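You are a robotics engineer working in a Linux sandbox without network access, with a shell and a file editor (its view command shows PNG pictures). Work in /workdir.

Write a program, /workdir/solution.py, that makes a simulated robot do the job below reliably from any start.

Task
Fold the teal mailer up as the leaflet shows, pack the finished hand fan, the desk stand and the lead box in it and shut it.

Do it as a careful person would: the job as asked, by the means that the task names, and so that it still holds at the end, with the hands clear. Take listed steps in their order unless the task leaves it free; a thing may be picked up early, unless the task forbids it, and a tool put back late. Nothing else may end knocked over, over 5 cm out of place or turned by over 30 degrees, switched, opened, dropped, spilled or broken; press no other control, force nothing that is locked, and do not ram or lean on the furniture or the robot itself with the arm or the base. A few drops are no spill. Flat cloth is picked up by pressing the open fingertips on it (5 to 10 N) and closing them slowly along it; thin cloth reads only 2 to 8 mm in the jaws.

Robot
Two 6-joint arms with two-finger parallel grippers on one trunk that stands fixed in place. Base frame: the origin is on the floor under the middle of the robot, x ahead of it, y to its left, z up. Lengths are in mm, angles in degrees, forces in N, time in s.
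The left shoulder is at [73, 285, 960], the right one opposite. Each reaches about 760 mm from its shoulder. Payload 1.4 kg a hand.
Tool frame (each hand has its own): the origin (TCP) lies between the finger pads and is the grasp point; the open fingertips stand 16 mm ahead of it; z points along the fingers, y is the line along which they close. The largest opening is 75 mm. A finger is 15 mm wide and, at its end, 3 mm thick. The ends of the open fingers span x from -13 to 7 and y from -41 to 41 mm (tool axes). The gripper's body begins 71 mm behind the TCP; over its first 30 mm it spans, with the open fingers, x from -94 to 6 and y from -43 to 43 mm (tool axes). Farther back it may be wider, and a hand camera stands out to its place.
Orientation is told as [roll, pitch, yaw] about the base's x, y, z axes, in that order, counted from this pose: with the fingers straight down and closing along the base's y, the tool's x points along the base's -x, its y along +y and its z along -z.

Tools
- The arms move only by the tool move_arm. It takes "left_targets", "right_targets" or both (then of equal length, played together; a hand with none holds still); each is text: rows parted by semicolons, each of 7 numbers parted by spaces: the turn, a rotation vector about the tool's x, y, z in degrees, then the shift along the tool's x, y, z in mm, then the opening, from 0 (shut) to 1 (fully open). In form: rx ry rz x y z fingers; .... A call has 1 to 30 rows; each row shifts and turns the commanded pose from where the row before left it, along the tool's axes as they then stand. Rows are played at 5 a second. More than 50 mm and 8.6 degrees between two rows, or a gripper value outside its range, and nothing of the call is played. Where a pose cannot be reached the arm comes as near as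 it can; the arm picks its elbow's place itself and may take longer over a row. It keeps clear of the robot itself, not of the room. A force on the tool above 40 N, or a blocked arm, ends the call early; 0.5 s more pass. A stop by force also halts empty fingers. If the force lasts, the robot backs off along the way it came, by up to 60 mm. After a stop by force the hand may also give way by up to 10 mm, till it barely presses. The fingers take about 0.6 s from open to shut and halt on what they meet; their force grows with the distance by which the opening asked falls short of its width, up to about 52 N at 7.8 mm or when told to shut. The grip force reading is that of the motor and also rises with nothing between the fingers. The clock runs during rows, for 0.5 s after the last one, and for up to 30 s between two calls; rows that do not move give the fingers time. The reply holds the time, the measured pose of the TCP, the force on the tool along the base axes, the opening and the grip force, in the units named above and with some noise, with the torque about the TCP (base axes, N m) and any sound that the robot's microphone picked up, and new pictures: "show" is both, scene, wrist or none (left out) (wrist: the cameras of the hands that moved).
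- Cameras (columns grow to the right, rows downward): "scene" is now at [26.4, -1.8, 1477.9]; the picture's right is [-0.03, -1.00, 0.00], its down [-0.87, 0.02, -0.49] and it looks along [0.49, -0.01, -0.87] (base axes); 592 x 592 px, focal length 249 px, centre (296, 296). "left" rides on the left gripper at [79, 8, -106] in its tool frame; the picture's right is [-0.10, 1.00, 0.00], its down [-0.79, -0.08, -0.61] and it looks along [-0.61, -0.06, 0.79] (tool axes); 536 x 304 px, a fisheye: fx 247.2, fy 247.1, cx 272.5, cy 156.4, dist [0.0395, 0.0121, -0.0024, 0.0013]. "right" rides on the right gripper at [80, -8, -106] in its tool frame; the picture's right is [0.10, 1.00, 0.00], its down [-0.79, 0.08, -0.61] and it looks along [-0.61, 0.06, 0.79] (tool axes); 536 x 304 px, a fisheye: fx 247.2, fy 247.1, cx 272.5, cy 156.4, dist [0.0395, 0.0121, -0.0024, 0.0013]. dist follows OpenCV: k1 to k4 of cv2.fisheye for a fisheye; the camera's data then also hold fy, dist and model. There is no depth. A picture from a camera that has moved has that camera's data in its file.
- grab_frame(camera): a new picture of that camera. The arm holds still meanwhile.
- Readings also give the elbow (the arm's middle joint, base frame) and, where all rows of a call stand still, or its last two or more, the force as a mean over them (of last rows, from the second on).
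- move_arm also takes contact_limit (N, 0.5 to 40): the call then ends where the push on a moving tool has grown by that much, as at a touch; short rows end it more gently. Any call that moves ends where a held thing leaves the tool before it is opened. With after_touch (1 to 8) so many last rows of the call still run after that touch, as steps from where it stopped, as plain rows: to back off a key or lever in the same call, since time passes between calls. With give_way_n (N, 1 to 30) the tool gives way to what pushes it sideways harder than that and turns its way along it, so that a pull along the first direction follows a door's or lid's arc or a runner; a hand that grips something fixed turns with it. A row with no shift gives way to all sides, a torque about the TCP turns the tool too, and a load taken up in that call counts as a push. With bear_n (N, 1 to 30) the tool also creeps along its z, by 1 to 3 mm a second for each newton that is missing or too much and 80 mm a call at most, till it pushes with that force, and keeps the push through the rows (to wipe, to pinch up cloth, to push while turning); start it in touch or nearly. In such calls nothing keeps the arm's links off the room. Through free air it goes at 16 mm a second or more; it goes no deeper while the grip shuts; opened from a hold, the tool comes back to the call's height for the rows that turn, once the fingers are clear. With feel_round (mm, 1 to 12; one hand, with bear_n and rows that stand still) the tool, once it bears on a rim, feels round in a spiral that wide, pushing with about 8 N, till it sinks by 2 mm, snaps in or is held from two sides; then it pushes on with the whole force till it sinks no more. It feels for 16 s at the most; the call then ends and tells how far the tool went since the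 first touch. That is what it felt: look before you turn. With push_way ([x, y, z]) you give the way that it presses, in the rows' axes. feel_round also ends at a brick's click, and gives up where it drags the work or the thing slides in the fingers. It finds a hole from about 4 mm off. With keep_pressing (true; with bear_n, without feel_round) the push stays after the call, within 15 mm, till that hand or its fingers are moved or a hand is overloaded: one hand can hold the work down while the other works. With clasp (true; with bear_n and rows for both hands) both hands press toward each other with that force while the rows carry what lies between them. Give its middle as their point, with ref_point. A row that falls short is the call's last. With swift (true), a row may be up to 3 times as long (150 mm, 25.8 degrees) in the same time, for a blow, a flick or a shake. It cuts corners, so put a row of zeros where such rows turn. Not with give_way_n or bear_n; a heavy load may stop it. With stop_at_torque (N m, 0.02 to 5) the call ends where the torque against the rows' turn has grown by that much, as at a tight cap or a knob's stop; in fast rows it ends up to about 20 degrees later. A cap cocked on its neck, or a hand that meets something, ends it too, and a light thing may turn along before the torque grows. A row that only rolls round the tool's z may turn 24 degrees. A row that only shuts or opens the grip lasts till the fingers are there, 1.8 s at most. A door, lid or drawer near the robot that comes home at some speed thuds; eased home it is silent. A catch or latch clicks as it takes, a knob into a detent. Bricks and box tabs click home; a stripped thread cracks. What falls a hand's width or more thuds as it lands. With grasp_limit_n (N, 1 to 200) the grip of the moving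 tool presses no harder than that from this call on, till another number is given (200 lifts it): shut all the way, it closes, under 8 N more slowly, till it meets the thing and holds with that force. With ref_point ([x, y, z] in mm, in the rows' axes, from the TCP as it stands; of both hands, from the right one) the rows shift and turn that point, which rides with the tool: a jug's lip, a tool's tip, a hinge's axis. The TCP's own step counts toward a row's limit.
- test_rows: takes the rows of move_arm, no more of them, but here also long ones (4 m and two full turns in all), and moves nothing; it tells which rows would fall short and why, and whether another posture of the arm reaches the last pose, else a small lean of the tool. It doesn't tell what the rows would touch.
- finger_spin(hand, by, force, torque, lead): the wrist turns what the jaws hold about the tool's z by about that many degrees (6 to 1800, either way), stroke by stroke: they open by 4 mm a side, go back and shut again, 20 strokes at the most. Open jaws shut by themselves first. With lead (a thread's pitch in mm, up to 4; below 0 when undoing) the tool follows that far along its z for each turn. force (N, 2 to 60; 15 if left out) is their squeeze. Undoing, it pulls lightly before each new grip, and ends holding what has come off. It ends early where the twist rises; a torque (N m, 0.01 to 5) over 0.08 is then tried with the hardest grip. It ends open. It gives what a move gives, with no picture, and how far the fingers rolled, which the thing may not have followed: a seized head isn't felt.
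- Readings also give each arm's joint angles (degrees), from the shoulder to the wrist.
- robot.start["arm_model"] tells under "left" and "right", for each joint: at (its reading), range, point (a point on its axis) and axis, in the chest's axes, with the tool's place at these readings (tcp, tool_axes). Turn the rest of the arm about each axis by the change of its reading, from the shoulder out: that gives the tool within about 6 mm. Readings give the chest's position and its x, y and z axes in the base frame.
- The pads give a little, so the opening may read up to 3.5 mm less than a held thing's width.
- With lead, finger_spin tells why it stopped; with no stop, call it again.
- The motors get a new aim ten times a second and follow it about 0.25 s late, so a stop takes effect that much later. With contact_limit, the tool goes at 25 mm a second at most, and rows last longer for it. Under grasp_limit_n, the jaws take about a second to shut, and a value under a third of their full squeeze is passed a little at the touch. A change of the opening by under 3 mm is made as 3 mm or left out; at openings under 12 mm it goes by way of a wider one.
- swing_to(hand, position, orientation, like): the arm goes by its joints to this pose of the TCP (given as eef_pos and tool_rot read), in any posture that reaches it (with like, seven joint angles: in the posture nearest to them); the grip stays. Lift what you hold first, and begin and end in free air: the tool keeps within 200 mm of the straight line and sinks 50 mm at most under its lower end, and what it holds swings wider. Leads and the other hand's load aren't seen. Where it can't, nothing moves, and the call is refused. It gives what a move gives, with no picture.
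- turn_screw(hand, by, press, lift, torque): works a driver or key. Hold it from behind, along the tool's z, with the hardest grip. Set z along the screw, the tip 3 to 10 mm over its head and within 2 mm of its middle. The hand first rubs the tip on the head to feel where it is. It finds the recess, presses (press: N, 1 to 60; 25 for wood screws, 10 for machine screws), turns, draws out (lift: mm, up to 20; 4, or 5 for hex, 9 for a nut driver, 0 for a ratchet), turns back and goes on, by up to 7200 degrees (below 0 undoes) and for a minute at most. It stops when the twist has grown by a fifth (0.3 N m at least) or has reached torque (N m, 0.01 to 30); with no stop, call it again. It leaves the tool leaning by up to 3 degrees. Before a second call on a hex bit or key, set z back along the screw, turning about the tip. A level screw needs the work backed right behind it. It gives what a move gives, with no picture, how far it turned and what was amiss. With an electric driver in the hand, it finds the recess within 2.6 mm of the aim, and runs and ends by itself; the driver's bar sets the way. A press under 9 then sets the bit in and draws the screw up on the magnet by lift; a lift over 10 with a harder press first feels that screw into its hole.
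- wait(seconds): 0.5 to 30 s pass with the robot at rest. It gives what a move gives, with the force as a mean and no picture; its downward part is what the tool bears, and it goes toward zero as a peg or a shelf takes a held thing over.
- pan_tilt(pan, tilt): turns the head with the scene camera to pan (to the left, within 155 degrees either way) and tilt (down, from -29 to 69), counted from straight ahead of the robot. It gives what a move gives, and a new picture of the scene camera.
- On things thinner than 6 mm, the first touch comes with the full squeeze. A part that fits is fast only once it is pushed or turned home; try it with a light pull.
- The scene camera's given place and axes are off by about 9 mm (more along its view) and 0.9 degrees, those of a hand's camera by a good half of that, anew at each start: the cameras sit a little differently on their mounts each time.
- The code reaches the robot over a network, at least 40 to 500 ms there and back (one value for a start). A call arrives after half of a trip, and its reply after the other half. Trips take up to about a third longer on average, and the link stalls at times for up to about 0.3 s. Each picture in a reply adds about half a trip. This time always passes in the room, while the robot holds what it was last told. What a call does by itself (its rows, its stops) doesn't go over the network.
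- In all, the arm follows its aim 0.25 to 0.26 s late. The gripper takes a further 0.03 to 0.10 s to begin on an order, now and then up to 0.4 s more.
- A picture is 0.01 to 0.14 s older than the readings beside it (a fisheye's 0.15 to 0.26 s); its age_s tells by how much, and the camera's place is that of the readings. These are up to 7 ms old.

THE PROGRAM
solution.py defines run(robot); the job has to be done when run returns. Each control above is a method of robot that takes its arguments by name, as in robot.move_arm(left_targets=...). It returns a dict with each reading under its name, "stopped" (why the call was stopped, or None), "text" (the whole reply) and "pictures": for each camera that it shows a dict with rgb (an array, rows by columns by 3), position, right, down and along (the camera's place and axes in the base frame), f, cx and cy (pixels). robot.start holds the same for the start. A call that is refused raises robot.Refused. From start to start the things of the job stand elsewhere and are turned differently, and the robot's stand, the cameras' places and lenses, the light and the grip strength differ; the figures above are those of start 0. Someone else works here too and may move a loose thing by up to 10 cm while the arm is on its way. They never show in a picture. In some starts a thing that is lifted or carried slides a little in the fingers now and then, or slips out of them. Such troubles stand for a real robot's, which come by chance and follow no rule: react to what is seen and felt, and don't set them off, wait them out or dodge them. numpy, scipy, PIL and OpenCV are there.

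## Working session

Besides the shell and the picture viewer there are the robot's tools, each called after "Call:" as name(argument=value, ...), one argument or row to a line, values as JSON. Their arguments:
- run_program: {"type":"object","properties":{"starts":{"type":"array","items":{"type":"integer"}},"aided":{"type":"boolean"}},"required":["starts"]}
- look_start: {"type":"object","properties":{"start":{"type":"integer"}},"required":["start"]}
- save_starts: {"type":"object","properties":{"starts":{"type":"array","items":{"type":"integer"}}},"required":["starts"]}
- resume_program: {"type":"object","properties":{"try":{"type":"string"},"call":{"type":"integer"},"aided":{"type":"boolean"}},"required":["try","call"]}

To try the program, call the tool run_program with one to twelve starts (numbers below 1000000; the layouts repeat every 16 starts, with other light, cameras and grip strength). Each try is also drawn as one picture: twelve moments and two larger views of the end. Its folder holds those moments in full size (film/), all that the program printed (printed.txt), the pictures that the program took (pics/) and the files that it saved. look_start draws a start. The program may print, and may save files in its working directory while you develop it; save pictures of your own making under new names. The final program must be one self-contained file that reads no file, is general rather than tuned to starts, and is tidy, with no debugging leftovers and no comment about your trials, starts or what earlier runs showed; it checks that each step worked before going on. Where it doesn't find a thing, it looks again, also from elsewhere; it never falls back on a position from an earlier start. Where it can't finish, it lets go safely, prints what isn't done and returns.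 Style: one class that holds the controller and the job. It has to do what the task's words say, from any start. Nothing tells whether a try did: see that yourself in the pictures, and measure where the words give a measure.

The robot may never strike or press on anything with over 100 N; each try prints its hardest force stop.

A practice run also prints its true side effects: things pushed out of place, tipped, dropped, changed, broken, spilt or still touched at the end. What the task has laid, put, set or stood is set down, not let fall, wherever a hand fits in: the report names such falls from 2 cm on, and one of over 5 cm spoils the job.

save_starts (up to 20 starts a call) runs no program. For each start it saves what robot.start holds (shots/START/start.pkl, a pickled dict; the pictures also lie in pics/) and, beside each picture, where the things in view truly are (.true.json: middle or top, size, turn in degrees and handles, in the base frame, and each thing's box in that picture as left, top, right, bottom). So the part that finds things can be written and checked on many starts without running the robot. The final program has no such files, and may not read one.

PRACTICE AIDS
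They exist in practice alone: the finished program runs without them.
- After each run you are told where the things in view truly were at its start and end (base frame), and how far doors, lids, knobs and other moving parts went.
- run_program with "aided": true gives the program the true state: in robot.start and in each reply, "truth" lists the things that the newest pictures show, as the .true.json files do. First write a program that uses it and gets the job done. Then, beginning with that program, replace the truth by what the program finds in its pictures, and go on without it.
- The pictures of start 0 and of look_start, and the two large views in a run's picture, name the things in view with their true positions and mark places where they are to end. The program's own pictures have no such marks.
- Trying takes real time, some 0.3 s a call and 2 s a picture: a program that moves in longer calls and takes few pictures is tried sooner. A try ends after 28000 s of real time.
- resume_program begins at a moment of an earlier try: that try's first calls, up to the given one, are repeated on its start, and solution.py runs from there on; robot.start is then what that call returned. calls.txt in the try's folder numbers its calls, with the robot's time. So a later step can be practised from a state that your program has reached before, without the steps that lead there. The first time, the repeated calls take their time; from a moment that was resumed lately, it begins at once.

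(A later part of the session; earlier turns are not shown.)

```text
truly, at the start (base frame, mm): teal mailer middle [395.0, 107.0, 741.0], turned -100.0 degrees; finished hand fan middle [456.0, 464.0, 762.0], turned -155.0 degrees; teal mailer inside top [399.0, 107.0, 743.0], turned -100.0 degrees; desk stand middle [418.0, -201.0, 753.0], turned -65.0 degrees; lead box middle [625.0, -131.0, 751.0], turned 55.0 degrees; teal mailer front wall middle [300.0, 123.0, 741.0], turned to 0.0 degrees (shut 90.0, open 0.0); teal mailer left front ear middle [324.0, 260.0, 741.0], turned to -0.0 degrees (shut 90.0, open 0.0); folded orange t-shirt middle [460.0, -424.0, 769.0], turned -89.0 degrees; folded orange t-shirt middle [466.0, -432.0, 749.0], turned -91.0 degrees; teal mailer left outer wall middle [419.0, 251.0, 741.0], turned to 0.0 degrees (shut 90.0, open 0.0); teal mailer right front ear middle [277.0, -13.0, 741.0], turned to -0.0 degrees (shut 90.0, open 0.0); teal mailer left wall top middle [425.0, 286.0, 741.0], turned to 0.0 degrees (shut 90.0, open 0.0); teal mailer left inner wall middle [431.0, 321.0, 741.0], turned to 0.0 degrees (shut 90.0, open 0.0); teal mailer back wall middle [490.0, 91.0, 741.0], turned to -0.0 degrees (shut 90.0, open 0.0); teal mailer right outer wall middle [370.0, -37.0, 741.0], turned to 0.0 degrees (shut 90.0, open 0.0); teal mailer left back ear middle [512.0, 228.0, 741.0], turned to 0.0 degrees (shut 90.0, open 0.0)
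truly, at the end (base frame, mm): finished hand fan middle [400.0, -20.0, 765.0], turned -88.0 degrees; folded orange t-shirt middle [459.0, -430.0, 769.0], turned -89.0 degrees; folded orange t-shirt middle [466.0, -434.0, 749.0], turned -92.0 degrees; teal mailer right wall top middle [427.0, -131.0, 807.0], turned to 77.0 degrees (shut 90.0, open 0.0); black charging lead middle [379.0, 713.0, 742.0]; teal mailer right outer wall middle [427.0, -134.0, 774.0], turned to 89.7 degrees (shut 90.0, open 0.0); teal mailer right inner wall middle [427.0, -127.0, 776.0], turned to 102.2 degrees (shut 90.0, open 0.0); teal mailer right lid wing middle [427.0, -123.0, 780.0], turned to 89.1 degrees (shut 90.0, open 0.0); teal mailer left wall top middle [416.0, 89.0, 807.0], turned to 80.2 degrees (shut 90.0, open 0.0); teal mailer left outer wall middle [415.0, 92.0, 774.0], turned to 89.7 degrees (shut 90.0, open 0.0); teal mailer left inner wall middle [416.0, 85.0, 776.0], turned to 99.1 degrees (shut 90.0, open 0.0); teal mailer left lid wing middle [416.0, 81.0, 780.0], turned to 89.1 degrees (shut 90.0, open 0.0); narrow black plug middle [501.0, 688.0, 745.0], turned -90.0 degrees
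truly, parts that move: teal mailer front wall turns from 90 (shut) to 0 (open) degrees: 0 at the start, 0 to 107.9 on the way, 89.2 at the end; teal mailer left front ear turns from 90 (shut) to 0 (open) degrees: -0 at the start, -0 to 172 on the way, 89.6 at the end; teal mailer left outer wall turns from 90 (shut) to 0 (open) degrees: 0 at the start, -1.3 to 90.4 on the way, 89.7 at the end; teal mailer right front ear turns from 90 (shut) to 0 (open) degrees: -0 at the start, -0 to 172 on the way, 89.8 at the end; teal mailer left wall top turns from 90 (shut) to 0 (open) degrees: 0 at the start, 0 to 87.3 on the way, 80.2 at the end; teal mailer left inner wall turns from 90 (shut) to 0 (open) degrees: 0 at the start, 0 to 112.9 on the way, 99.1 at the end; teal mailer back wall turns from 90 (shut) to 0 (open) degrees: -0 at the start, -0 to 92.1 on the way, 90.9 at the end; teal mailer right outer wall turns from 90 (shut) to 0 (open) degrees: 0 at the start, 0 to 90.6 on the way, 89.7 at the end
The mailer is folded, packed and shut.

start 107: the program ran to its end; ended at 973 s after 463 calls; force stops 2, the hardest at 40 N; side effects: none; picture: runs/103_start107/film.png
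truly, at the start (base frame, mm): teal mailer middle [356.0, -35.0, 741.0], turned -70.0 degrees; finished hand fan middle [655.0, 382.0, 762.0], turned 68.0 degrees; teal mailer inside top [360.0, -34.0, 743.0], turned -70.0 degrees; desk stand middle [266.0, -300.0, 753.0], turned -37.0 degrees; lead box middle [560.0, -206.0, 751.0], turned 32.0 degrees; teal mailer left outer wall middle [305.0, 101.0, 741.0], turned to 0.0 degrees (shut 90.0, open 0.0); teal mailer left wall top middle [292.0, 135.0, 741.0], turned to 0.0 degrees (shut 90.0, open 0.0); teal mailer left back ear middle [397.0, 128.0, 741.0], turned to 0.0 degrees (shut 90.0, open 0.0); teal mailer left front ear middle [218.0, 61.0, 741.0], turned to -0.0 degrees (shut 90.0, open 0.0); teal mailer left inner wall middle [280.0, 168.0, 741.0], turned to 0.0 degrees (shut 90.0, open 0.0); teal mailer back wall middle [446.0, -2.0, 741.0], turned to -0.0 degrees (shut 90.0, open 0.0); teal mailer front wall middle [266.0, -69.0, 741.0], turned to 0.0 degrees (shut 90.0, open 0.0); teal mailer right front ear middle [315.0, -199.0, 741.0], turned to -0.0 degrees (shut 90.0, open 0.0); teal mailer left lid wing middle [492.0, 150.0, 741.0], turned to 0.0 degrees (shut 90.0, open 0.0); teal mailer right outer wall middle [407.0, -172.0, 741.0], turned to 0.0 degrees (shut 90.0, open 0.0); teal mailer lid middle [535.0, 32.0, 741.0], turned to -0.0 degrees (shut 90.0, open 0.0)
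truly, at the end (base frame, mm): finished hand fan middle [392.0, -12.0, 765.0], turned -90.0 degrees; folded orange t-shirt middle [410.0, -524.0, 769.0], turned -89.0 degrees; folded orange t-shirt middle [416.0, -532.0, 749.0], turned -91.0 degrees; black charging lead middle [329.0, 613.0, 742.0]; narrow black plug middle [451.0, 588.0, 745.0], turned -90.0 degrees; wide black plug middle [452.0, 636.0, 745.0], turned -90.0 degrees; teal mailer right wall top middle [412.0, -127.0, 807.0], turned to 80.2 degrees (shut 90.0, open 0.0); teal mailer right outer wall middle [412.0, -130.0, 774.0], turned to 89.7 degrees (shut 90.0, open 0.0); teal mailer right inner wall middle [412.0, -123.0, 776.0], turned to 99.1 degrees (shut 90.0, open 0.0); teal mailer right lid wing middle [412.0, -119.0, 780.0], turned to 89.1 degrees (shut 90.0, open 0.0); teal mailer left wall top middle [411.0, 94.0, 807.0], turned to 80.9 degrees (shut 90.0, open 0.0); teal mailer left outer wall middle [411.0, 97.0, 774.0], turned to 89.6 degrees (shut 90.0, open 0.0); teal mailer left inner wall middle [411.0, 90.0, 776.0], turned to 98.4 degrees (shut 90.0, open 0.0); teal mailer left lid wing middle [411.0, 86.0, 780.0], turned to 89.1 degrees (shut 90.0, open 0.0); narrow yellow plug middle [451.0, 723.0, 745.0], turned -90.0 degrees; pink and blue fan jig middle [599.0, 593.0, 770.0], turned -90.0 degrees
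truly, parts that move: teal mailer left outer wall turns from 90 (shut) to 0 (open) degrees: 0 at the start, -0.1 to 90.4 on the way, 89.6 at the end; teal mailer left wall top turns from 90 (shut) to 0 (open) degrees: 0 at the start, 0 to 89.4 on the way, 80.9 at the end; teal mailer left back ear turns from 90 (shut) to 0 (open) degrees: 0 at the start, -36.3 to 169.4 on the way, 89.6 at the end; teal mailer left front ear turns from 90 (shut) to 0 (open) degrees: -0 at the start, -0 to 151.1 on the way, 89.6 at the end; teal mailer left inner wall turns from 90 (shut) to 0 (open) degrees: 0 at the start, 0 to 113 on the way, 98.4 at the end; teal mailer back wall turns from 90 (shut) to 0 (open) degrees: -0 at the start, -0 to 92.1 on the way, 90.8 at the end; teal mailer front wall turns from 90 (shut) to 0 (open) degrees: 0 at the start, 0 to 108.7 on the way, 89.2 at the end; teal mailer right front ear turns from 90 (shut) to 0 (open) degrees: -0 at the start, -0 to 172 on the way, 89.8 at the end
The mailer is folded, packed and shut.

start 108: the program ran to its end; ended at 941 s after 449 calls; force stops 0; side effects: none; picture: runs/103_start108/film.png
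truly, at the start (base frame, mm): teal mailer middle [390.0, -35.0, 741.0], turned -60.0 degrees; finished hand fan middle [712.0, 297.0, 762.0], turned 38.0 degrees; teal mailer inside top [394.0, -33.0, 743.0], turned -60.0 degrees; desk stand middle [319.0, -350.0, 753.0], turned 114.0 degrees; lead box middle [567.0, -337.0, 751.0], turned -130.0 degrees; teal mailer right front ear middle [378.0, -203.0, 741.0], turned to -0.0 degrees (shut 90.0, open 0.0); teal mailer front wall middle [307.0, -84.0, 741.0], turned to 0.0 degrees (shut 90.0, open 0.0); teal mailer left wall top middle [299.0, 122.0, 741.0], turned to 0.0 degrees (shut 90.0, open 0.0); teal mailer left outer wall middle [317.0, 91.0, 741.0], turned to 0.0 degrees (shut 90.0, open 0.0); teal mailer left inner wall middle [281.0, 152.0, 741.0], turned to 0.0 degrees (shut 90.0, open 0.0); teal mailer left front ear middle [238.0, 37.0, 741.0], turned to -0.0 degrees (shut 90.0, open 0.0); teal mailer right outer wall middle [464.0, -161.0, 741.0], turned to 0.0 degrees (shut 90.0, open 0.0); teal mailer right wall top middle [482.0, -192.0, 741.0], turned to 0.0 degrees (shut 90.0, open 0.0); teal mailer right inner wall middle [500.0, -223.0, 741.0], turned to 0.0 degrees (shut 90.0, open 0.0); teal mailer left back ear middle [403.0, 132.0, 741.0], turned to 0.0 degrees (shut 90.0, open 0.0); teal mailer right back ear middle [543.0, -107.0, 741.0], turned to 0.0 degrees (shut 90.0, open 0.0)
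truly, at the end (base frame, mm): finished hand fan middle [381.0, -31.0, 765.0], turned -87.0 degrees; black charging lead middle [379.0, 563.0, 742.0]; folded orange t-shirt middle [453.0, -578.0, 769.0], turned -89.0 degrees; folded orange t-shirt middle [465.0, -583.0, 749.0], turned -91.0 degrees; narrow black plug middle [501.0, 538.0, 745.0], turned -90.0 degrees; teal mailer right wall top middle [405.0, -141.0, 807.0], turned to 81.4 degrees (shut 90.0, open 0.0); wide black plug middle [502.0, 586.0, 745.0], turned -90.0 degrees; teal mailer right outer wall middle [405.0, -144.0, 774.0], turned to 89.6 degrees (shut 90.0, open 0.0); teal mailer right inner wall middle [404.0, -137.0, 776.0], turned to 97.9 degrees (shut 90.0, open 0.0); teal mailer left wall top middle [393.0, 80.0, 807.0], turned to 85.0 degrees (shut 90.0, open 0.0); narrow yellow plug middle [501.0, 673.0, 745.0], turned -90.0 degrees; teal mailer left outer wall middle [393.0, 83.0, 774.0], turned to 89.6 degrees (shut 90.0, open 0.0); teal mailer left inner wall middle [393.0, 76.0, 775.0], turned to 94.4 degrees (shut 90.0, open 0.0); teal mailer left lid wing middle [394.0, 72.0, 780.0], turned to 89.1 degrees (shut 90.0, open 0.0)
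truly, parts that move: teal mailer right front ear turns from 90 (shut) to 0 (open) degrees: -0 at the start, -0 to 152.9 on the way, 89.6 at the end; teal mailer front wall turns from 90 (shut) to 0 (open) degrees: 0 at the start, 0 to 107.9 on the way, 89.3 at the end; teal mailer left wall top turns from 90 (shut) to 0 (open) degrees: 0 at the start, 0 to 92.7 on the way, 85 at the end; teal mailer left outer wall turns from 90 (shut) to 0 (open) degrees: 0 at the start, 0 to 90.4 on the way, 89.6 at the end; teal mailer left inner wall turns from 90 (shut) to 0 (open) degrees: 0 at the start, 0 to 104.4 on the way, 94.4 at the end; teal mailer left front ear turns from 90 (shut) to 0 (open) degrees: -0 at the start, -0 to 172 on the way, 89.7 at the end; teal mailer right outer wall turns from 90 (shut) to 0 (open) degrees: 0 at the start, -0.5 to 90.4 on the way, 89.6 at the end; teal mailer right wall top turns from 90 (shut) to 0 (open) degrees: 0 at the start, 0 to 90.7 on the way, 81.4 at the end
The mailer is folded, packed and shut.

start 109: the program ran to its end; ended at 775 s after 409 calls; force stops 1, the hardest at 40 N; side effects: none; picture: runs/103_start109/film.png
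truly, at the start (base frame, mm): teal mailer middle [353.0, 143.0, 741.0], turned -79.0 degrees; finished hand fan middle [528.0, 488.0, 762.0], turned 8.0 degrees; teal mailer inside top [357.0, 144.0, 743.0], turned -79.0 degrees; desk stand middle [396.0, -185.0, 753.0], turned -11.0 degrees; lead box middle [501.0, -160.0, 751.0], turned 47.0 degrees; teal mailer right front ear middle [285.0, -11.0, 741.0], turned to -0.0 degrees (shut 90.0, open 0.0); teal mailer right outer wall middle [380.0, 0.0, 741.0], turned to 0.0 degrees (shut 90.0, open 0.0); teal mailer right wall top middle [387.0, -35.0, 741.0], turned to 0.0 degrees (shut 90.0, open 0.0); teal mailer right inner wall middle [394.0, -70.0, 741.0], turned to 0.0 degrees (shut 90.0, open 0.0); teal mailer front wall middle [258.0, 125.0, 741.0], turned to 0.0 degrees (shut 90.0, open 0.0); teal mailer left front ear middle [233.0, 262.0, 741.0], turned to -0.0 degrees (shut 90.0, open 0.0); teal mailer left outer wall middle [325.0, 287.0, 741.0], turned to 0.0 degrees (shut 90.0, open 0.0); teal mailer right back ear middle [472.0, 25.0, 741.0], turned to 0.0 degrees (shut 90.0, open 0.0); teal mailer left wall top middle [319.0, 322.0, 741.0], turned to 0.0 degrees (shut 90.0, open 0.0); teal mailer back wall middle [448.0, 162.0, 741.0], turned to -0.0 degrees (shut 90.0, open 0.0); teal mailer left inner wall middle [312.0, 357.0, 741.0], turned to 0.0 degrees (shut 90.0, open 0.0)
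truly, at the end (base frame, mm): finished hand fan middle [391.0, -26.0, 765.0], turned -87.0 degrees; folded orange t-shirt middle [408.0, -428.0, 769.0], turned -90.0 degrees; folded orange t-shirt middle [415.0, -433.0, 749.0], turned -92.0 degrees; black charging lead middle [329.0, 713.0, 742.0]; teal mailer right wall top middle [420.0, -134.0, 807.0], turned to 84.1 degrees (shut 90.0, open 0.0); teal mailer right outer wall middle [420.0, -137.0, 774.0], turned to 89.6 degrees (shut 90.0, open 0.0); teal mailer right inner wall middle [420.0, -130.0, 775.0], turned to 95.3 degrees (shut 90.0, open 0.0); narrow black plug middle [451.0, 688.0, 745.0], turned -90.0 degrees; teal mailer left wall top middle [406.0, 86.0, 807.0], turned to 79.8 degrees (shut 90.0, open 0.0); teal mailer left outer wall middle [406.0, 89.0, 774.0], turned to 89.7 degrees (shut 90.0, open 0.0); teal mailer left inner wall middle [407.0, 82.0, 776.0], turned to 99.5 degrees (shut 90.0, open 0.0); teal mailer left lid wing middle [407.0, 78.0, 780.0], turned to 89.1 degrees (shut 90.0, open 0.0); wide black plug middle [452.0, 736.0, 745.0], turned -90.0 degrees
truly, parts that move: teal mailer right front ear turns from 90 (shut) to 0 (open) degrees: -0 at the start, -0 to 171 on the way, 98.5 at the end; teal mailer right outer wall turns from 90 (shut) to 0 (open) degrees: 0 at the start, 0 to 90.5 on the way, 89.6 at the end; teal mailer right wall top turns from 90 (shut) to 0 (open) degrees: 0 at the start, 0 to 91 on the way, 84.1 at the end; teal mailer right inner wall turns from 90 (shut) to 0 (open) degrees: 0 at the start, 0 to 114.8 on the way, 95.3 at the end; teal mailer front wall turns from 90 (shut) to 0 (open) degrees: 0 at the start, 0 to 108.4 on the way, 89.3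 at the end; teal mailer left front ear turns from 90 (shut) to 0 (open) degrees: -0 at the start, -0 to 89.6 on the way, 89.6 at the end; teal mailer left outer wall turns from 90 (shut) to 0 (open) degrees: 0 at the start, -0.1 to 90.5 on the way, 89.7 at the end; teal mailer right back ear turns from 90 (shut) to 0 (open) degrees: 0 at the start, -37.9 to 146.1 on the way, 89.6 at the end
The mailer is folded, packed and shut.

start 110: the program ran to its end; ended at 764 s after 448 calls; force stops 0; side effects: none; picture: runs/103_start110/film.png
truly, at the start (base frame, mm): teal mailer middle [298.0, -44.0, 741.0], turned -62.0 degrees; finished hand fan middle [479.0, 287.0, 762.0], turned 12.0 degrees; teal mailer inside top [301.0, -42.0, 743.0], turned -62.0 degrees; desk stand middle [414.0, -341.0, 753.0], turned 155.0 degrees; lead box middle [528.0, -286.0, 751.0], turned 22.0 degrees; teal mailer left outer wall middle [230.0, 85.0, 741.0], turned to 0.0 degrees (shut 90.0, open 0.0); teal mailer left back ear middle [317.0, 123.0, 741.0], turned to 0.0 degrees (shut 90.0, open 0.0); teal mailer left wall top middle [213.0, 117.0, 741.0], turned to 0.0 degrees (shut 90.0, open 0.0); teal mailer back wall middle [383.0, 1.0, 741.0], turned to -0.0 degrees (shut 90.0, open 0.0); teal mailer left front ear middle [149.0, 35.0, 741.0], turned to -0.0 degrees (shut 90.0, open 0.0); teal mailer left inner wall middle [197.0, 148.0, 741.0], turned to 0.0 degrees (shut 90.0, open 0.0); teal mailer front wall middle [212.0, -89.0, 741.0], turned to 0.0 degrees (shut 90.0, open 0.0); teal mailer right front ear middle [278.0, -211.0, 741.0], turned to -0.0 degrees (shut 90.0, open 0.0); teal mailer right wall top middle [382.0, -205.0, 741.0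], turned to 0.0 degrees (shut 90.0, open 0.0); teal mailer right outer wall middle [366.0, -173.0, 741.0], turned to 0.0 degrees (shut 90.0, open 0.0); teal mailer right inner wall middle [399.0, -236.0, 741.0], turned to 0.0 degrees (shut 90.0, open 0.0)
truly, at the end (base frame, mm): finished hand fan middle [386.0, -26.0, 765.0], turned -89.0 degrees; black charging lead middle [279.0, 563.0, 742.0]; folded orange t-shirt middle [360.0, -574.0, 769.0], turned -89.0 degrees; folded orange t-shirt middle [366.0, -582.0, 749.0], turned -91.0 degrees; narrow black plug middle [401.0, 538.0, 745.0], turned -90.0 degrees; wide black plug middle [402.0, 586.0, 745.0], turned -90.0 degrees; teal mailer right wall top middle [400.0, -138.0, 807.0], turned to 80.3 degrees (shut 90.0, open 0.0); narrow yellow plug middle [401.0, 673.0, 745.0], turned -90.0 degrees; teal mailer right outer wall middle [400.0, -142.0, 774.0], turned to 89.7 degrees (shut 90.0, open 0.0); teal mailer right inner wall middle [400.0, -135.0, 776.0], turned to 99.0 degrees (shut 90.0, open 0.0); pink and blue fan jig middle [549.0, 543.0, 770.0], turned -90.0 degrees; teal mailer left wall top middle [400.0, 82.0, 807.0], turned to 82.1 degrees (shut 90.0, open 0.0); teal mailer left outer wall middle [400.0, 85.0, 774.0], turned to 89.6 degrees (shut 90.0, open 0.0); teal mailer left inner wall middle [400.0, 78.0, 775.0], turned to 97.2 degrees (shut 90.0, open 0.0); teal mailer left lid wing middle [400.0, 74.0, 780.0], turned to 89.1 degrees (shut 90.0, open 0.0)
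truly, parts that move: teal mailer left outer wall turns from 90 (shut) to 0 (open) degrees: 0 at the start, 0 to 90.6 on the way, 89.6 at the end; teal mailer left back ear turns from 90 (shut) to 0 (open) degrees: 0 at the start, -31.3 to 148.3 on the way, 89.6 at the end; teal mailer left wall top turns from 90 (shut) to 0 (open) degrees: 0 at the start, 0 to 89.7 on the way, 82.1 at the end; teal mailer back wall turns from 90 (shut) to 0 (open) degrees: -0 at the start, -0 to 92.1 on the way, 90.8 at the end; teal mailer left front ear turns from 90 (shut) to 0 (open) degrees: -0 at the start, -0 to 172 on the way, 89.6 at the end; teal mailer left inner wall turns from 90 (shut) to 0 (open) degrees: 0 at the start, 0 to 113.2 on the way, 97.2 at the end; teal mailer front wall turns from 90 (shut) to 0 (open) degrees: 0 at the start, 0 to 108.2 on the way, 89.2 at the end; teal mailer right front ear turns from 90 (shut) to 0 (open) degrees: -0 at the start, -0 to 172 on the way, 89.6 at the end
The mailer is folded, packed and shut.

start 111: the program ran to its end; ended at 807 s after 423 calls; force stops 0; side effects: none; picture: runs/103_start111/film.png
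truly, at the start (base frame, mm): teal mailer middle [362.0, -72.0, 741.0], turned -90.0 degrees; finished hand fan middle [521.0, 265.0, 762.0], turned -39.0 degrees; teal mailer inside top [366.0, -72.0, 743.0], turned -90.0 degrees; desk stand middle [258.0, -361.0, 753.0], turned -4.0 degrees; lead box middle [552.0, -306.0, 751.0], turned 95.0 degrees; teal mailer left outer wall middle [362.0, 74.0, 741.0], turned to 0.0 degrees (shut 90.0, open 0.0); teal mailer left wall top middle [363.0, 110.0, 741.0], turned to 0.0 degrees (shut 90.0, open 0.0); teal mailer left front ear middle [267.0, 67.0, 741.0], turned to -0.0 degrees (shut 90.0, open 0.0); teal mailer left inner wall middle [363.0, 145.0, 741.0], turned to 0.0 degrees (shut 90.0, open 0.0); teal mailer left back ear middle [458.0, 66.0, 741.0], turned to 0.0 degrees (shut 90.0, open 0.0); teal mailer front wall middle [266.0, -72.0, 741.0], turned to 0.0 degrees (shut 90.0, open 0.0); teal mailer right wall top middle [361.0, -254.0, 741.0], turned to 0.0 degrees (shut 90.0, open 0.0); teal mailer right outer wall middle [361.0, -218.0, 741.0], turned to 0.0 degrees (shut 90.0, open 0.0); teal mailer right front ear middle [266.0, -211.0, 741.0], turned to -0.0 degrees (shut 90.0, open 0.0); teal mailer right inner wall middle [361.0, -289.0, 741.0], turned to 0.0 degrees (shut 90.0, open 0.0); teal mailer back wall middle [459.0, -73.0, 741.0], turned to -0.0 degrees (shut 90.0, open 0.0)
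truly, at the end (base frame, mm): finished hand fan middle [405.0, -23.0, 765.0], turned -90.0 degrees; black charging lead middle [329.0, 563.0, 742.0]; folded orange t-shirt middle [408.0, -576.0, 769.0], turned -88.0 degrees; folded orange t-shirt middle [416.0, -582.0, 749.0], turned -91.0 degrees; narrow black plug middle [451.0, 538.0, 745.0], turned -90.0 degrees; wide black plug middle [452.0, 586.0, 745.0], turned -90.0 degrees; teal mailer right wall top middle [419.0, -132.0, 807.0], turned to 82.4 degrees (shut 90.0, open 0.0); teal mailer right outer wall middle [419.0, -136.0, 774.0], turned to 89.6 degrees (shut 90.0, open 0.0); narrow yellow plug middle [451.0, 673.0, 745.0], turned -90.0 degrees; teal mailer right inner wall middle [419.0, -128.0, 775.0], turned to 96.9 degrees (shut 90.0, open 0.0); teal mailer left wall top middle [423.0, 88.0, 807.0], turned to 80.6 degrees (shut 90.0, open 0.0); teal mailer left outer wall middle [423.0, 91.0, 774.0], turned to 89.6 degrees (shut 90.0, open 0.0); pink and blue fan jig middle [599.0, 543.0, 770.0], turned -90.0 degrees; teal mailer left inner wall middle [422.0, 84.0, 776.0], turned to 98.7 degrees (shut 90.0, open 0.0); teal mailer left lid wing middle [422.0, 80.0, 780.0], turned to 89.1 degrees (shut 90.0, open 0.0)
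truly, parts that move: teal mailer left outer wall turns from 90 (shut) to 0 (open) degrees: 0 at the start, 0 to 90.5 on the way, 89.6 at the end; teal mailer left wall top turns from 90 (shut) to 0 (open) degrees: 0 at the start, 0 to 90.1 on the way, 80.6 at the end; teal mailer left front ear turns from 90 (shut) to 0 (open) degrees: -0 at the start, -0 to 169.1 on the way, 89.6 at the end; teal mailer left inner wall turns from 90 (shut) to 0 (open) degrees: 0 at the start, 0 to 113.9 on the way, 98.7 at the end; teal mailer left back ear turns from 90 (shut) to 0 (open) degrees: 0 at the start, -36.2 to 146.4 on the way, 89.6 at the end; teal mailer front wall turns from 90 (shut) to 0 (open) degrees: 0 at the start, 0 to 108.1 on the way, 89.2 at the end; teal mailer right wall top turns from 90 (shut) to 0 (open) degrees: 0 at the start, 0 to 83.4 on the way, 82.4 at the end; teal mailer right outer wall turns from 90 (shut) to 0 (open) degrees: 0 at the start, -0.1 to 90.5 on the way, 89.6 at the end
The mailer is folded, packed and shut.
```

```bash
cd /workdir; cp solution.py solution_103.py; cat dev/ends.py; python3 dev/ends.py 103 1; ls runs/103_start100 runs/103_start100/pics | head -20; grep -n -i "stop" runs/103_start107/calls.txt runs/103_start109/calls.txt | cut -c1-220 | head -20; head -3 runs/103_start100/calls.txt | cut -c1-200
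```

```text
import sys,glob,cv2,numpy as np
ims=[]
for d in sorted(glob.glob(f'/workdir/runs/{sys.argv[1]}_start*'),key=lambda d:int(d.split('start')[1])):
    f=sorted(glob.glob(d+'/film/*'))
    f=[x for x in sorted(glob.glob(d+'/pics/*scene.png'))][-1] if len(sys.argv)>2 else [x for x in f if x.endswith(('.png','.jpg'))][-1]
    im=cv2.imread(f); im=cv2.resize(im[250:370,220:400],None,fx=2,fy=2,interpolation=cv2.INTER_CUBIC)
    cv2.putText(im,d.split('start')[1],(4,18),0,.6,(0,0,255),2); ims.append(im)
while len(ims)%4: ims.append(ims[0]*0)
cv2.imwrite('/workdir/view/a.png',np.vstack([np.hstack(ims[i:i+4]) for i in range(0,len(ims),4)]))
runs/103_start100:
calls.txt
film
film.png
pics
printed.txt
solution.py

runs/103_start100/pics:
000_left.json
000_left.png
000_right.json
000_right.png
000_scene.json
000_scene.png
003_scene.json
003_scene.png
005_left.json
005_left.png
009_left.json
1 1.5 s swing_to
2 3.4 s swing_to
3 4.8 s pan_tilt
```

View /workdir/view/a.png

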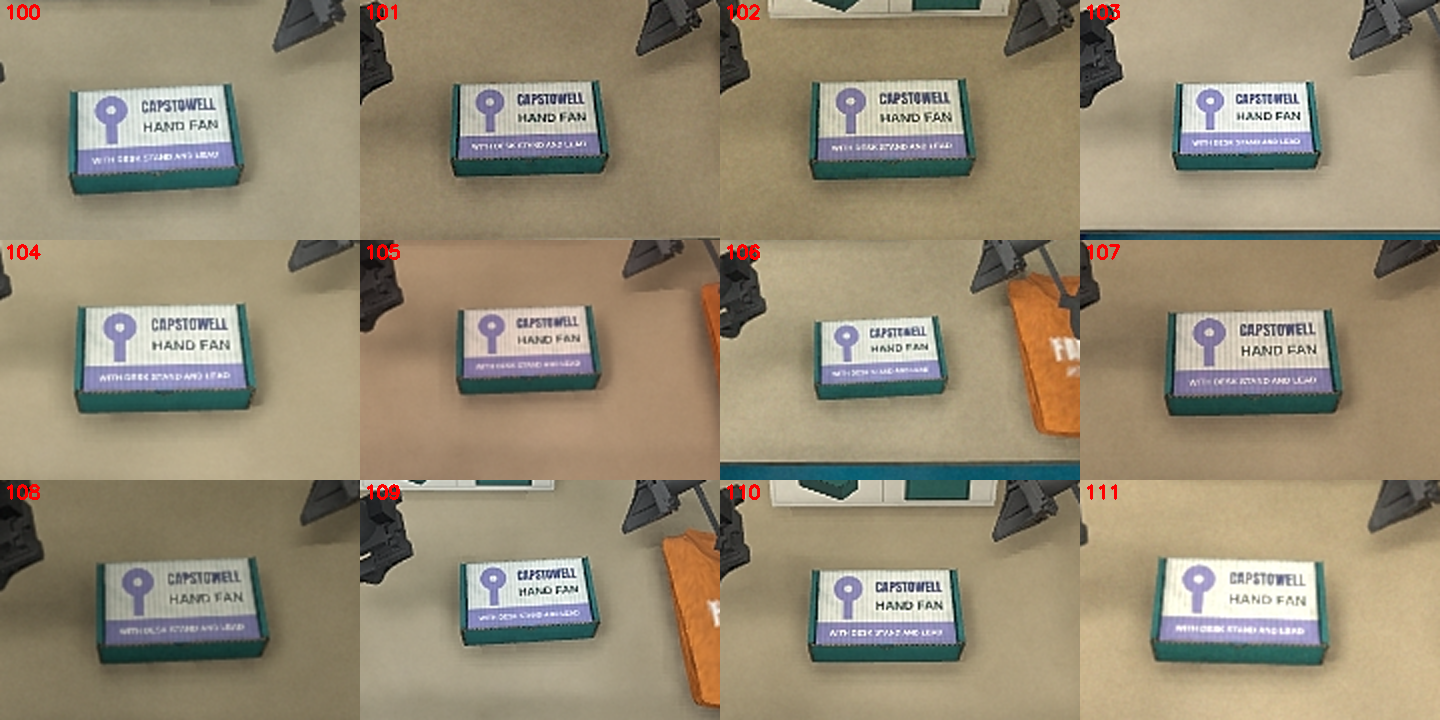

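```bash
cd /workdir; cmp solution.py solution_103.py && echo same; ls runs | grep '^103' ; ls runs/103_start100 ; ls runs/103_start100/pics | head -100; cat runs/103_start100/printed.txt | head -50
```

```text
same
103_start100
103_start101
103_start102
103_start103
103_start104
103_start105
103_start106
103_start107
103_start108
103_start109
103_start110
103_start111
calls.txt
film
film.png
pics
printed.txt
solution.py
000_left.json
000_left.png
000_right.json
000_right.png
000_scene.json
000_scene.png
003_scene.json
003_scene.png
005_left.json
005_left.png
009_left.json
009_left.png
013_left.json
013_left.png
017_left.json
017_left.png
020_left.json
020_left.png
024_left.json
024_left.png
028_left.json
028_left.png
032_left.json
032_left.png
036_left.json
036_left.png
041_right.json
041_right.png
045_right.json
045_right.png
049_right.json
049_right.png
052_right.json
052_right.png
056_right.json
056_right.png
060_right.json
060_right.png
064_right.json
064_right.png
068_right.json
068_right.png
072_right.json
072_right.png
076_scene.json
076_scene.png
077_scene.json
077_scene.png
081_left.json
081_left.png
085_left.json
085_left.png
095_left.json
095_left.png
102_left.json
102_left.png
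105_right.json
105_right.png
109_right.json
109_right.png
114_scene.json
114_scene.png
117_right.json
117_right.png
121_right.json
121_right.png
130_right.json
130_right.png
137_right.json
137_right.png
140_right.json
140_right.png
144_right.json
144_right.png
155_scene.json
155_scene.png
158_right.json
158_right.png
162_right.json
162_right.png
171_right.json
171_right.png
177_right.json
177_right.png
181_scene.json
181_scene.png
183_scene.json
183_scene.png
191_scene.json
191_scene.png
193_scene.json
193_scene.png
218_scene.json
218_scene.png
228_scene.json
228_scene.png
239_scene.json
239_scene.png
241_scene.json
241_scene.png
The mailer is folded, packed and shut.
```

```bash
cd /workdir; grep -n "def " solution.py | head -200; sed -n 1,60p solution.py
```

```text
56:def vec(*values):
60:def unit(v):
64:def turn(axis, degrees):
68:def from_rotvec(degrees):
72:def to_rotvec(matrix):
76:def sind(degrees):
80:def cosd(degrees):
84:def between(a, b, share):
89:def apart(a, b):
94:def off_trunk(p, R):
100:def as_rows(path):
106:def leaning(out, near=0.0, yaw=0.0):
111:def forward(hand, q):
127:def inverse(hand, p, R):
148:def slack(hand, p, R):
156:def within_reach(hand, p, R):
167:def project(picture, place, axes, points):
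178:def sample(image, pixels):
182:def colours(picture):
188:def camera_axes(picture):
193:def along_polygon(corners, spacing):
203:def prism(outline, low=0.0, high=CARD):
207:def block(x0, x1, y0, y1, low=0.0, high=CARD):
211:def panel_list():
239:def folded(angles):
250:def placed(solids, place, axes):
254:def paint(outlines, shape):
263:def grown(mask, cells):
269:def footprint(solids):
274:def stencil(solids, yaw):
281:def best_match(ground, solids, yaws):
292:def fit_shape(picture, colour, solids, guess, spread, ignore=None):
305:    def shrunk(image):
308:    def drawn(x):
316:        def misses(image):
330:    def __init__(self, robot):
348:    def call(self, control, **arguments):
355:    def read_pose(self, hand):
359:    def read_joints(self, hand):
364:    def weight_torque(hand, q):
369:    def trail(self, hand, q):
373:    def misreading(self, hand, q, error, lag):
377:    def true_pose(self, hand, q, error, lag):
383:    def pose(self, hand):
387:    def joints_for(self, hand, p, R):
393:    def swing(self, hand, p, R):
403:    def move(self, left=None, right=None, step=25.0, insist=True, **options):
443:    def aim(self, hand, p, R, opening, push):
454:    def play(self, aims, **options):
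485:    def resume(self, moved):
497:    def settle(self, *hands, within=1.5, tries=3, most=2.0):
514:    def axes(self):
517:    def to_base(self, point):
520:    def to_box(self, point):
523:    def at(self, point, R, opening=None, push=(0, 0, 0), spot=(0, 0, 16)):
528:    def where(self, hand, spot=(0, 0, 16)):
534:    def shot(self, camera, reply=None):
554:    def hand_view(self, picture, error):
558:    def find_blank(self, picture):
564:    def fit_blank(self, picture):
574:        def pixels(x, p):
608:    def find_fingertips(pictures):
625:    def solve_calibration(self, sights, tips):
639:        def misses(x):
667:    def round_blank(picture, fit):
674:    def park(self, *hands):
677:    def view_poses(self, hand, count=8):
693:    def sight_blank(self):
703:    def calibrate(self):
732:    def way(self, hand, point, lean, opening=None, push=(0, 0, 0), spot=TIP):
742:    def go(self, hand, *points, **options):
745:    def hold(self, hand, point, lean, force=11):
755:    def let_go(self):
760:    def land(self, hand, point, lean, opening, spot, force=4):
767:    def pry_wing(self, hand, lean, force):
769:        def way(a, push, beyond=0.0):
780:    def scoop_wing(self, hand, lean):
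782:        def way(a, push, radius):
790:    def carry(self, x, y, yaw, grip):
792:        def spots():
815:    def both(self, *points, **options):
818:    def slide_box(self, x, y, yaw):
820:        def way(hand, out, height, force=0):
824:        def both(*points, step):
838:    def place_box(self, place):
846:    def relax(self, hand):
851:    def on_wing(wall, wing, twist, opening=0.0, push=(0, 0, 0), back=0.0, lid=0.0, lag=0.0, farther=0.0):
864:    def on_front_wall(wall, opening=0.0, push=(0, 0, 0), back=0.0, tilt=0.0, flat=0.0):
871:    def pinch(self, point, *hands, widest=6):
878:    def take_wing(self, hand):
897:    def lift_lid(self, hand, twist):
908:    def pinch_wing(self, hand, twist):
910:        def way(opening=0.0, back=0.0):
925:    def round_crease(self, hand):
930:    def bend_back_wall(self, hand, twist, far, back, kink):
936:        def way(wall, force=0.0, down=0.0, lag=0.0):
955:    def hold_floor(self, hand):
958:    def raise_back_wall(self, hand):
974:    def overbend_back_wall(self, hand):
989:    def note_grip(self, hand, hinged=True):
997:    def follow_grip(self):
1005:    def steady(self, wall=88, down=8, heel=0):
1011:    def steer(self, *points, **options):
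1014:    def shift_box(self, x, y):
1023:    def raise_front_wall(self, hand):
1056:    def fold_ear(self, hand, end, far=158):
1058:        def way(a, radius=44, up=0.0, force=0.0):
1063:        def short():
1090:    def fold_ears(self, hand):
1095:    def dress_back_wall(self, hand):
1116:    def roll_side_wall(self, hand):
1118:        def way(outer, top, lean, opening=0.0, force=0.0, off=3.0):
1145:    def click_side_wall(self, hand):
1163:    def press_side_wall(self, hand):
1178:    def hand_over(self, hand):
1186:    def leave_side_wall(self, *hands):
1198:    def travel(self, hand, *points, **options):
1210:    def grasp(name, flip, pitch, roll):
1216:    def reaches(self, name, way, place, axes):
1224:    def packing_grasp(self, name, place, axes):
1229:    def take(self, name, way):
1231:        def above(back, up=0):
1235:        def stayed(limit):
1263:    def holds(self, name):
1266:    def bear(self, name, *points, **options):
1271:    def in_the_way(self, name):
1283:    def flat_place(self):
1287:    def parking(self, name):
1307:    def look_at_seat(self, name):
1309:        def seat(x):
1312:        def solids(x):
1326:    def carrying(self, place, axes, opening=0.0, push=(0, 0, 0)):
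1330:    def put_down(self, name, place, axes):
1346:    def set_aside(self, name):
1355:    def clear_room(self):
1365:    def lay(self, name, flip):
1370:        def way(x, y, z, tilt, opening=0.0, push=(0, 0, 0)):
1411:    def corners(self, name):
1414:    def in_berth(self, name):
1419:    def push_back(self, name):
1431:    def look_into_box(self, name):
1439:    def pack(self, name):
1460:    def on_lid(lid, point):
1464:    def hold_side_wall(self, hand):
1479:    def fold_flap(self, hand):
1481:        def way(lid, flap, opening=0.0, force=0.0, back=0.0):
1503:    def at_wing(self, wing, opening=0.0, back=0.0):
1509:    def fold_wings(self):
1511:        def as_seen(*stages):
1515:        def arc(start, end):
1539:    def astride(self, lid, wing, width=55, force=0.0, press=0.0, out=0.0, lean=15):
1546:    def tuck_wings(self):
1562:    def look_at_lid(self):
1575:    def reopen_lid(self):
1577:        def way(lid, across, below):
1586:    def on_flap(self, lid, along, width, force=0.0, press=0.0):
1592:    def on_top(self, lid, rake, width, press=0.0, off=0.0):
1597:    def tuck_flap(self):
1599:        def backstop(force):
1602:        def found():
1636:    def shut_lid(self):
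1654:    def press_lid(self):
1665:    def classify(self, picture):
1683:    def ground_map(picture, mask, height=0.0):
1688:    def covered(picture, solids):
1691:    def mailer(self):
1694:    def thing(self, name):
1697:    def locate(self, picture=None, **doubts):
1702:        def solids(x):
1705:        def fit(*shift):
1723:    def survey(self):
1747:    def brightness(self, picture, name):
1750:    def others(self, name):
1753:    def refit(self, name, picture, *guesses):
1755:        def pose(x):
1769:    def spot(self, name, picture, region):
1775:    def search(self, name):
1790:    def rise(self, *hands):
1797:    def prepare(self):
1810:    def fold_walls(self):
1816:    def fold_sides(self):
1834:    def pack_things(self):
1838:    def shut(self):
1849:    def let_go_of_all(self):
1861:    def do_job(self):
1882:def run(robot):
"""Fold the teal mailer, pack the fan, the desk stand and the lead box in it, and shut it.

Lengths are in mm and angles in degrees.  The box frame has its origin on the table under the
middle of the mailer's floor, x toward the lid, y to the left and z up.
"""
import contextlib
import itertools
import math
import re

import cv2
import numpy as np
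from scipy.ndimage import map_coordinates
from scipy.spatial.transform import Rotation

HANDS = ('left', 'right')
SIDE = {'left': 1, 'right': -1}
OTHER = {'left': 'right', 'right': 'left'}
X, Y, Z = np.eye(3)
TIP, OUTER_TIP = (0, 0, 16), (0, 37.5, 16)                   # spots of the left tool
HAND_CORNERS = np.array([(-95, -45, -50), (-95, 45, -50), (105, 0, -106), (-73, 0, -150)])
BODY = (860, 875), (168, 105)                                # how far ahead the robot's trunk ends, by height
DOWN = np.diag([-1.0, 1.0, -1.0])
CHEST = np.array([60, 0, 960.0])
TABLE = 740.0
CARD = 3.0
FRONT_CREASE = np.array([-64, 0, 1.5])

JOINT_RANGE = np.array([[-148, 173], [-88, 118], [2, 175], [-88, 88], [2, 178], [-118, 118]], float)
STIFFNESS = np.radians([75, 75, 75, 14, 12, 10])            # N m per degree
FRICTION = np.array([[0.27, 0.2, 0.15, 1.1, 0.75, 0.9],      # degrees that a moving joint trails,
                     [0, 0.26, 0.32, 1.0, 0, 0]])           # and how that grows with its load
SAG = np.array([0, 0.17, -0.09, 0.75, 0.6, 1.9])            # of the links below their motors, degrees per N m
PLAY = np.array([0.48, 0.1, 0.12, 0.52, 0.5, 0.71])          # the share of a motor's lag that its link adds

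# One half of the flat blank's outline, from the thumb notch round to the middle of the tuck flap.
OUTLINE = [(-128.3, 10), (-128.3, 109.8), (-125.8, 109.8), (-125.8, 144), (-112, 170), (-70, 170),
           (-65.5, 170), (-65.5, 179.5), (-61.5, 179.5), (-59, 249), (59, 249), (61.5, 179.5),
           (65.5, 179.5), (65.5, 170), (70, 170), (112, 170), (125.8, 144), (125.8, 109.8),
           (129, 109.8), (129, 101.7), (133, 101.7), (137.5, 116), (147, 131), (165, 147.5),
           (185, 158), (228, 158), (249, 101.7), (253.7, 101.7), (253.7, 98), (297, 98), (308, 93),
           (312, 83), (312, 0)]
BLANK = np.array(OUTLINE + [(x, -y) for x, y in OUTLINE[-2::-1]], float)

FAN, STAND, LEAD_BOX = 'hand fan', 'desk stand', 'lead box'
TAKER = {FAN: 'left', STAND: 'right', LEAD_BOX: 'right'}
WIDTH = {FAN: 42, STAND: 36, LEAD_BOX: 36}                   # where they are held
SQUEEZE = {FAN: 35, STAND: 18, LEAD_BOX: 18}
BERTH = {FAN: (-17, 0), STAND: (42, 47), LEAD_BOX: (42, -47)}    # their places in the box
LIFT = 42                                                    # how high they are carried over the table

CELL = 4.0                                                   # of the maps of the table
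GROUND = np.stack(np.broadcast_arrays(np.arange(-60, 980, CELL)[:, None], np.arange(-700, 700, CELL), TABLE), -1)


def vec(*values):
    return np.array(values, float)


def unit(v):
```

```bash
cd /workdir; sed -n 1405,1460p solution.py; sed -n 1786,1884p solution.py; ls runs/103_start100/pics | grep scene.png | tr '\n' ' '; ls runs/103_start100/film
```

```text
                return
        if height > 90:
            self.put_down(name, self.to_base((-12, 300 * side, 0)), self.axes() @ level)
        elif self.bear(name, out[-1]):
            self.put_down(name, *self.places[name])

    def corners(self, name):
        return self.to_box(np.vstack(self.thing(name)))

    def in_berth(self, name):
        """Whether a thing lies in its part of the box."""
        (x, y, _), (low, high) = self.corners(name).T, (-70, 32) if name == FAN else (4, 74)
        return low < x.min() and x.max() < high and np.abs(y).max() < 108

    def push_back(self, name):
        """Slide a thing that lies in the box up to the back wall, to leave room for the fan."""
        hand, lean = TAKER[name], (20, 28, 90)
        x, y = self.corners(name)[:, 0].min() - 15, SIDE[hand] * self.to_box(self.places[name][0])[1]
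        over = [((-30, 280, 130), (0, 10, 70), 0), ((-15, 190, 110), lean), ((-12, y, 100), lean)]
        self.go(hand, *over, step=35)
        self.go(hand, ((x - 6, y, 50), lean), ((x, y, 14), lean), step=12)
        self.go(hand, ((23, y, 14), lean, 0, X), step=5)
        self.go(hand, ((10, y, 20), lean), *over[::-1], step=25)
        self.places[name] = self.to_base((BERTH[name][0], SIDE[hand] * y, 0)), self.places[name][1]
        self.look_into_box(name)

    def look_into_box(self, name):
        """See where a thing has come to lie; one that still counts as carried has slipped on the way."""
        lost, self.carried = self.carried, None
        picture = self.shot('scene')
        self.locate(picture)
        if lost or not self.refit(name, picture):
            self.search(name)

    def pack(self, name):
        """Take a thing and lay it in the box, till it is seen to lie there."""
        for _ in range(8):
            if self.in_berth(name):
                return
            if name == FAN and not (footprint(self.thing(FAN)) & footprint(self.mailer()[:1])).any():
                for other in (STAND, LEAD_BOX):
                    if self.refit(other, self.shot('scene')) and self.corners(other)[:, 0].min() < 21:
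                        self.push_back(other)
            way = self.packing_grasp(name, *self.places[name])
            if way is None:
                if not self.set_aside(name):
                    break
            elif self.take(name, way):
                self.lay(name, way[0])
                self.look_into_box(name)
        raise RuntimeError(f'the {name} could not be packed')

    # ------------------------------------------------------------------ shutting

    @staticmethod
    def on_lid(lid, point):
                    return
            self.park(hand)
        raise RuntimeError(f'the {name} was not found')

    def rise(self, *hands):
        """Take hands straight up, out of what stands on the table."""
        self.move(**{hand: [(np.maximum(p, (-999, -999, TABLE + 170)), R, None, np.zeros(3))]
                     for hand in hands for p, R in [self.goal[hand]]}, step=35)

    # ------------------------------------------------------------------ the job

    def prepare(self):
        """Calibrate, clear the table where the mailer is to be folded, and slide it there."""
        for hand in HANDS:
            self.swing(hand, vec(240, 430 * SIDE[hand], 960), DOWN)
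        if not any(self.calibrate() for _ in range(3)):
            raise RuntimeError('the cameras could not be calibrated on the mailer')
        self.survey()
        self.clear_room()
        self.rise(*HANDS)
        self.park(*HANDS)
        self.locate()
        self.place_box(self.flat_place())

    def fold_walls(self):
        self.raise_back_wall(self.first)
        self.overbend_back_wall(self.first)
        self.raise_front_wall(OTHER[self.first])
        self.shift_box(*self.work[:2] - (10, 0))

    def fold_sides(self):
        first, second = self.first, OTHER[self.first]
        self.fold_ears(first)
        self.dress_back_wall(first)
        self.roll_side_wall(first)
        self.click_side_wall(first)
        self.hand_over(first)
        self.fold_ears(second)
        self.roll_side_wall(second)
        self.click_side_wall(second)
        self.follow_grip()
        self.leave_side_wall(*HANDS)
        self.angles.update(front=90, back=89, lid=1, flap=1, left_wing=2, right_wing=2)
        if not self.locate():
            raise RuntimeError('the box does not stand as it should')
        for hand in HANDS:
            self.press_side_wall(hand)

    def pack_things(self):
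        for name in (STAND, LEAD_BOX, FAN):
            self.pack(name)

    def shut(self):
        for _ in range(3):
            self.hold_side_wall('right')
            self.shift_box(min(440, self.far - 215), -25)
            self.fold_flap('left')
            self.leave_side_wall('right')
            self.fold_wings()
            if self.tuck_wings():
                return self.shut_lid()
        raise RuntimeError('the wings do not go into the box')

    def let_go_of_all(self):
        """Set down what is carried, open both hands and take them away."""
        if self.carried:
            hand = TAKER[self.carried]
            p, R = self.goal[hand]
            self.move(**{hand: [(p * (1, 1, 0) + (TABLE + 20) * Z, R)]}, step=8, insist=False, contact_limit=6)
            self.carried = None
        self.move(**{hand: [(*self.pose(hand), min(1, self.reading[hand + '_opening'] / 75 + 0.3), np.zeros(3))] * 3
                     for hand in HANDS})
        self.move(**{hand: [(p - 60 * R[:, 2], R)] for hand in HANDS for p, R in [self.goal[hand]]}, step=15)
        self.rise(*HANDS)

    def do_job(self):
        """Go through the steps; where one cannot be done, let go and tell what is left."""
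        steps = [('find the mailer and make room for it', self.prepare),
                 ('fold up the back and front walls', self.fold_walls),
                 ('fold in the ears and the side walls', self.fold_sides),
                 ('pack the desk stand, the lead box and the hand fan', self.pack_things),
                 ('tuck in the wings and the flap and shut the lid', self.shut)]
        try:
            while steps:
                steps[0][1]()
                steps.pop(0)
            print('The mailer is folded, packed and shut.')
        except Exception as trouble:
            print(f'Stopped: {trouble}. Not done: ' + '; '.join(what for what, _ in steps) + '.')
            with contextlib.suppress(RuntimeError, self.robot.Refused):
                self.let_go_of_all()
        with contextlib.suppress(RuntimeError, self.robot.Refused):
            self.rise(*HANDS)
            self.park(*HANDS)


def run(robot):
    MailerJob(robot).do_job()
000_scene.png 003_scene.png 076_scene.png 077_scene.png 114_scene.png 155_scene.png 181_scene.png 183_scene.png 191_scene.png 193_scene.png 218_scene.png 228_scene.png 239_scene.png 241_scene.png 255_scene.png 258_scene.png 264_scene.png 270_scene.png 285_scene.png 293_scene.png 344_scene.png 356_scene.png 366_scene.png 379_scene.png 390_scene.png 391_scene.png 396_scene.png 397_scene.png 410_scene.png 421_scene.png 423_scene.png 429_scene.png 432_scene.png 441_scene.png 445_scene.png 458_scene.png 467_scene.png 468_scene.png 471_scene.png 496_scene.png 00_0s.png
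01_71s.png
02_138s.png
03_263s.png
04_386s.png
05_480s.png
06_569s.png
07_704s.png
08_765s.png
09_821s.png
10_888s.png
11_947s.png
```

```bash
cd /workdir; head -5 runs/103_start100/calls.txt | cut -c1-300; tail -3 runs/103_start100/calls.txt | cut -c1-300; for s in 100 101 102 103 104 105 106 107 108 109 110 111; do echo $s $(ls runs/103_start$s/pics | grep scene.png | sed 's/_scene.png//' | tail -16 | tr '\n' ' '); done
```

```text
1 1.5 s swing_to
2 3.4 s swing_to
3 4.8 s pan_tilt
4 7.0 s wait
5 7.4 s grab_frame
456 940.4 s grab_frame
457 943.0 s move_arm
458 946.8 s move_arm
100 390 391 396 397 410 421 423 429 432 441 445 458 467 468 471 496
101 335 336 341 342 352 363 365 371 374 383 387 401 410 411 414 436
102 377 388 389 390 403 414 416 422 425 434 438 451 460 461 464 490
103 364 365 370 371 386 397 399 405 408 417 421 434 443 444 447 472
104 356 372 373 374 387 398 400 406 409 418 422 435 444 445 448 477
105 333 344 345 346 361 372 374 380 383 392 396 410 419 420 423 445
106 373 374 379 380 395 406 408 414 417 426 430 443 452 453 456 481
107 395 398 399 400 413 424 426 432 435 444 448 461 470 471 474 500
108 365 366 388 389 402 413 415 421 424 433 437 450 459 460 463 485
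109 333 344 345 346 361 371 373 379 382 391 395 409 418 419 422 444
110 372 373 378 379 392 403 405 411 414 423 427 440 449 450 453 478
111 349 360 361 362 372 383 385 391 394 403 407 421 430 431 434 459
```

```bash
cd /workdir; cat > /tmp/mont.py <<'E'
import glob,sys,cv2,numpy as np
run=sys.argv[1]; idx=int(sys.argv[2]); out=sys.argv[3]
tiles=[]
for d in sorted(glob.glob(f'runs/{run}_start*')):
    ps=sorted(glob.glob(d+'/pics/*_scene.png'))
    im=cv2.imread(ps[idx])
    c=im[190:400,190:430]
    c=cv2.resize(c,None,fx=1.9,fy=1.9,interpolation=cv2.INTER_CUBIC)
    cv2.putText(c,d.split('start')[1]+' '+ps[idx].split('/')[-1][:3],(5,20),0,0.7,(0,0,255),2)
    tiles.append(c)
while len(tiles)%4: tiles.append(np.zeros_like(tiles[0]))
cv2.imwrite(out,np.vstack([np.hstack(tiles[i:i+4]) for i in range(0,len(tiles),4)]))
E
python3 /tmp/mont.py 103 -13 view/packed.png
```

```text
(no output)
```

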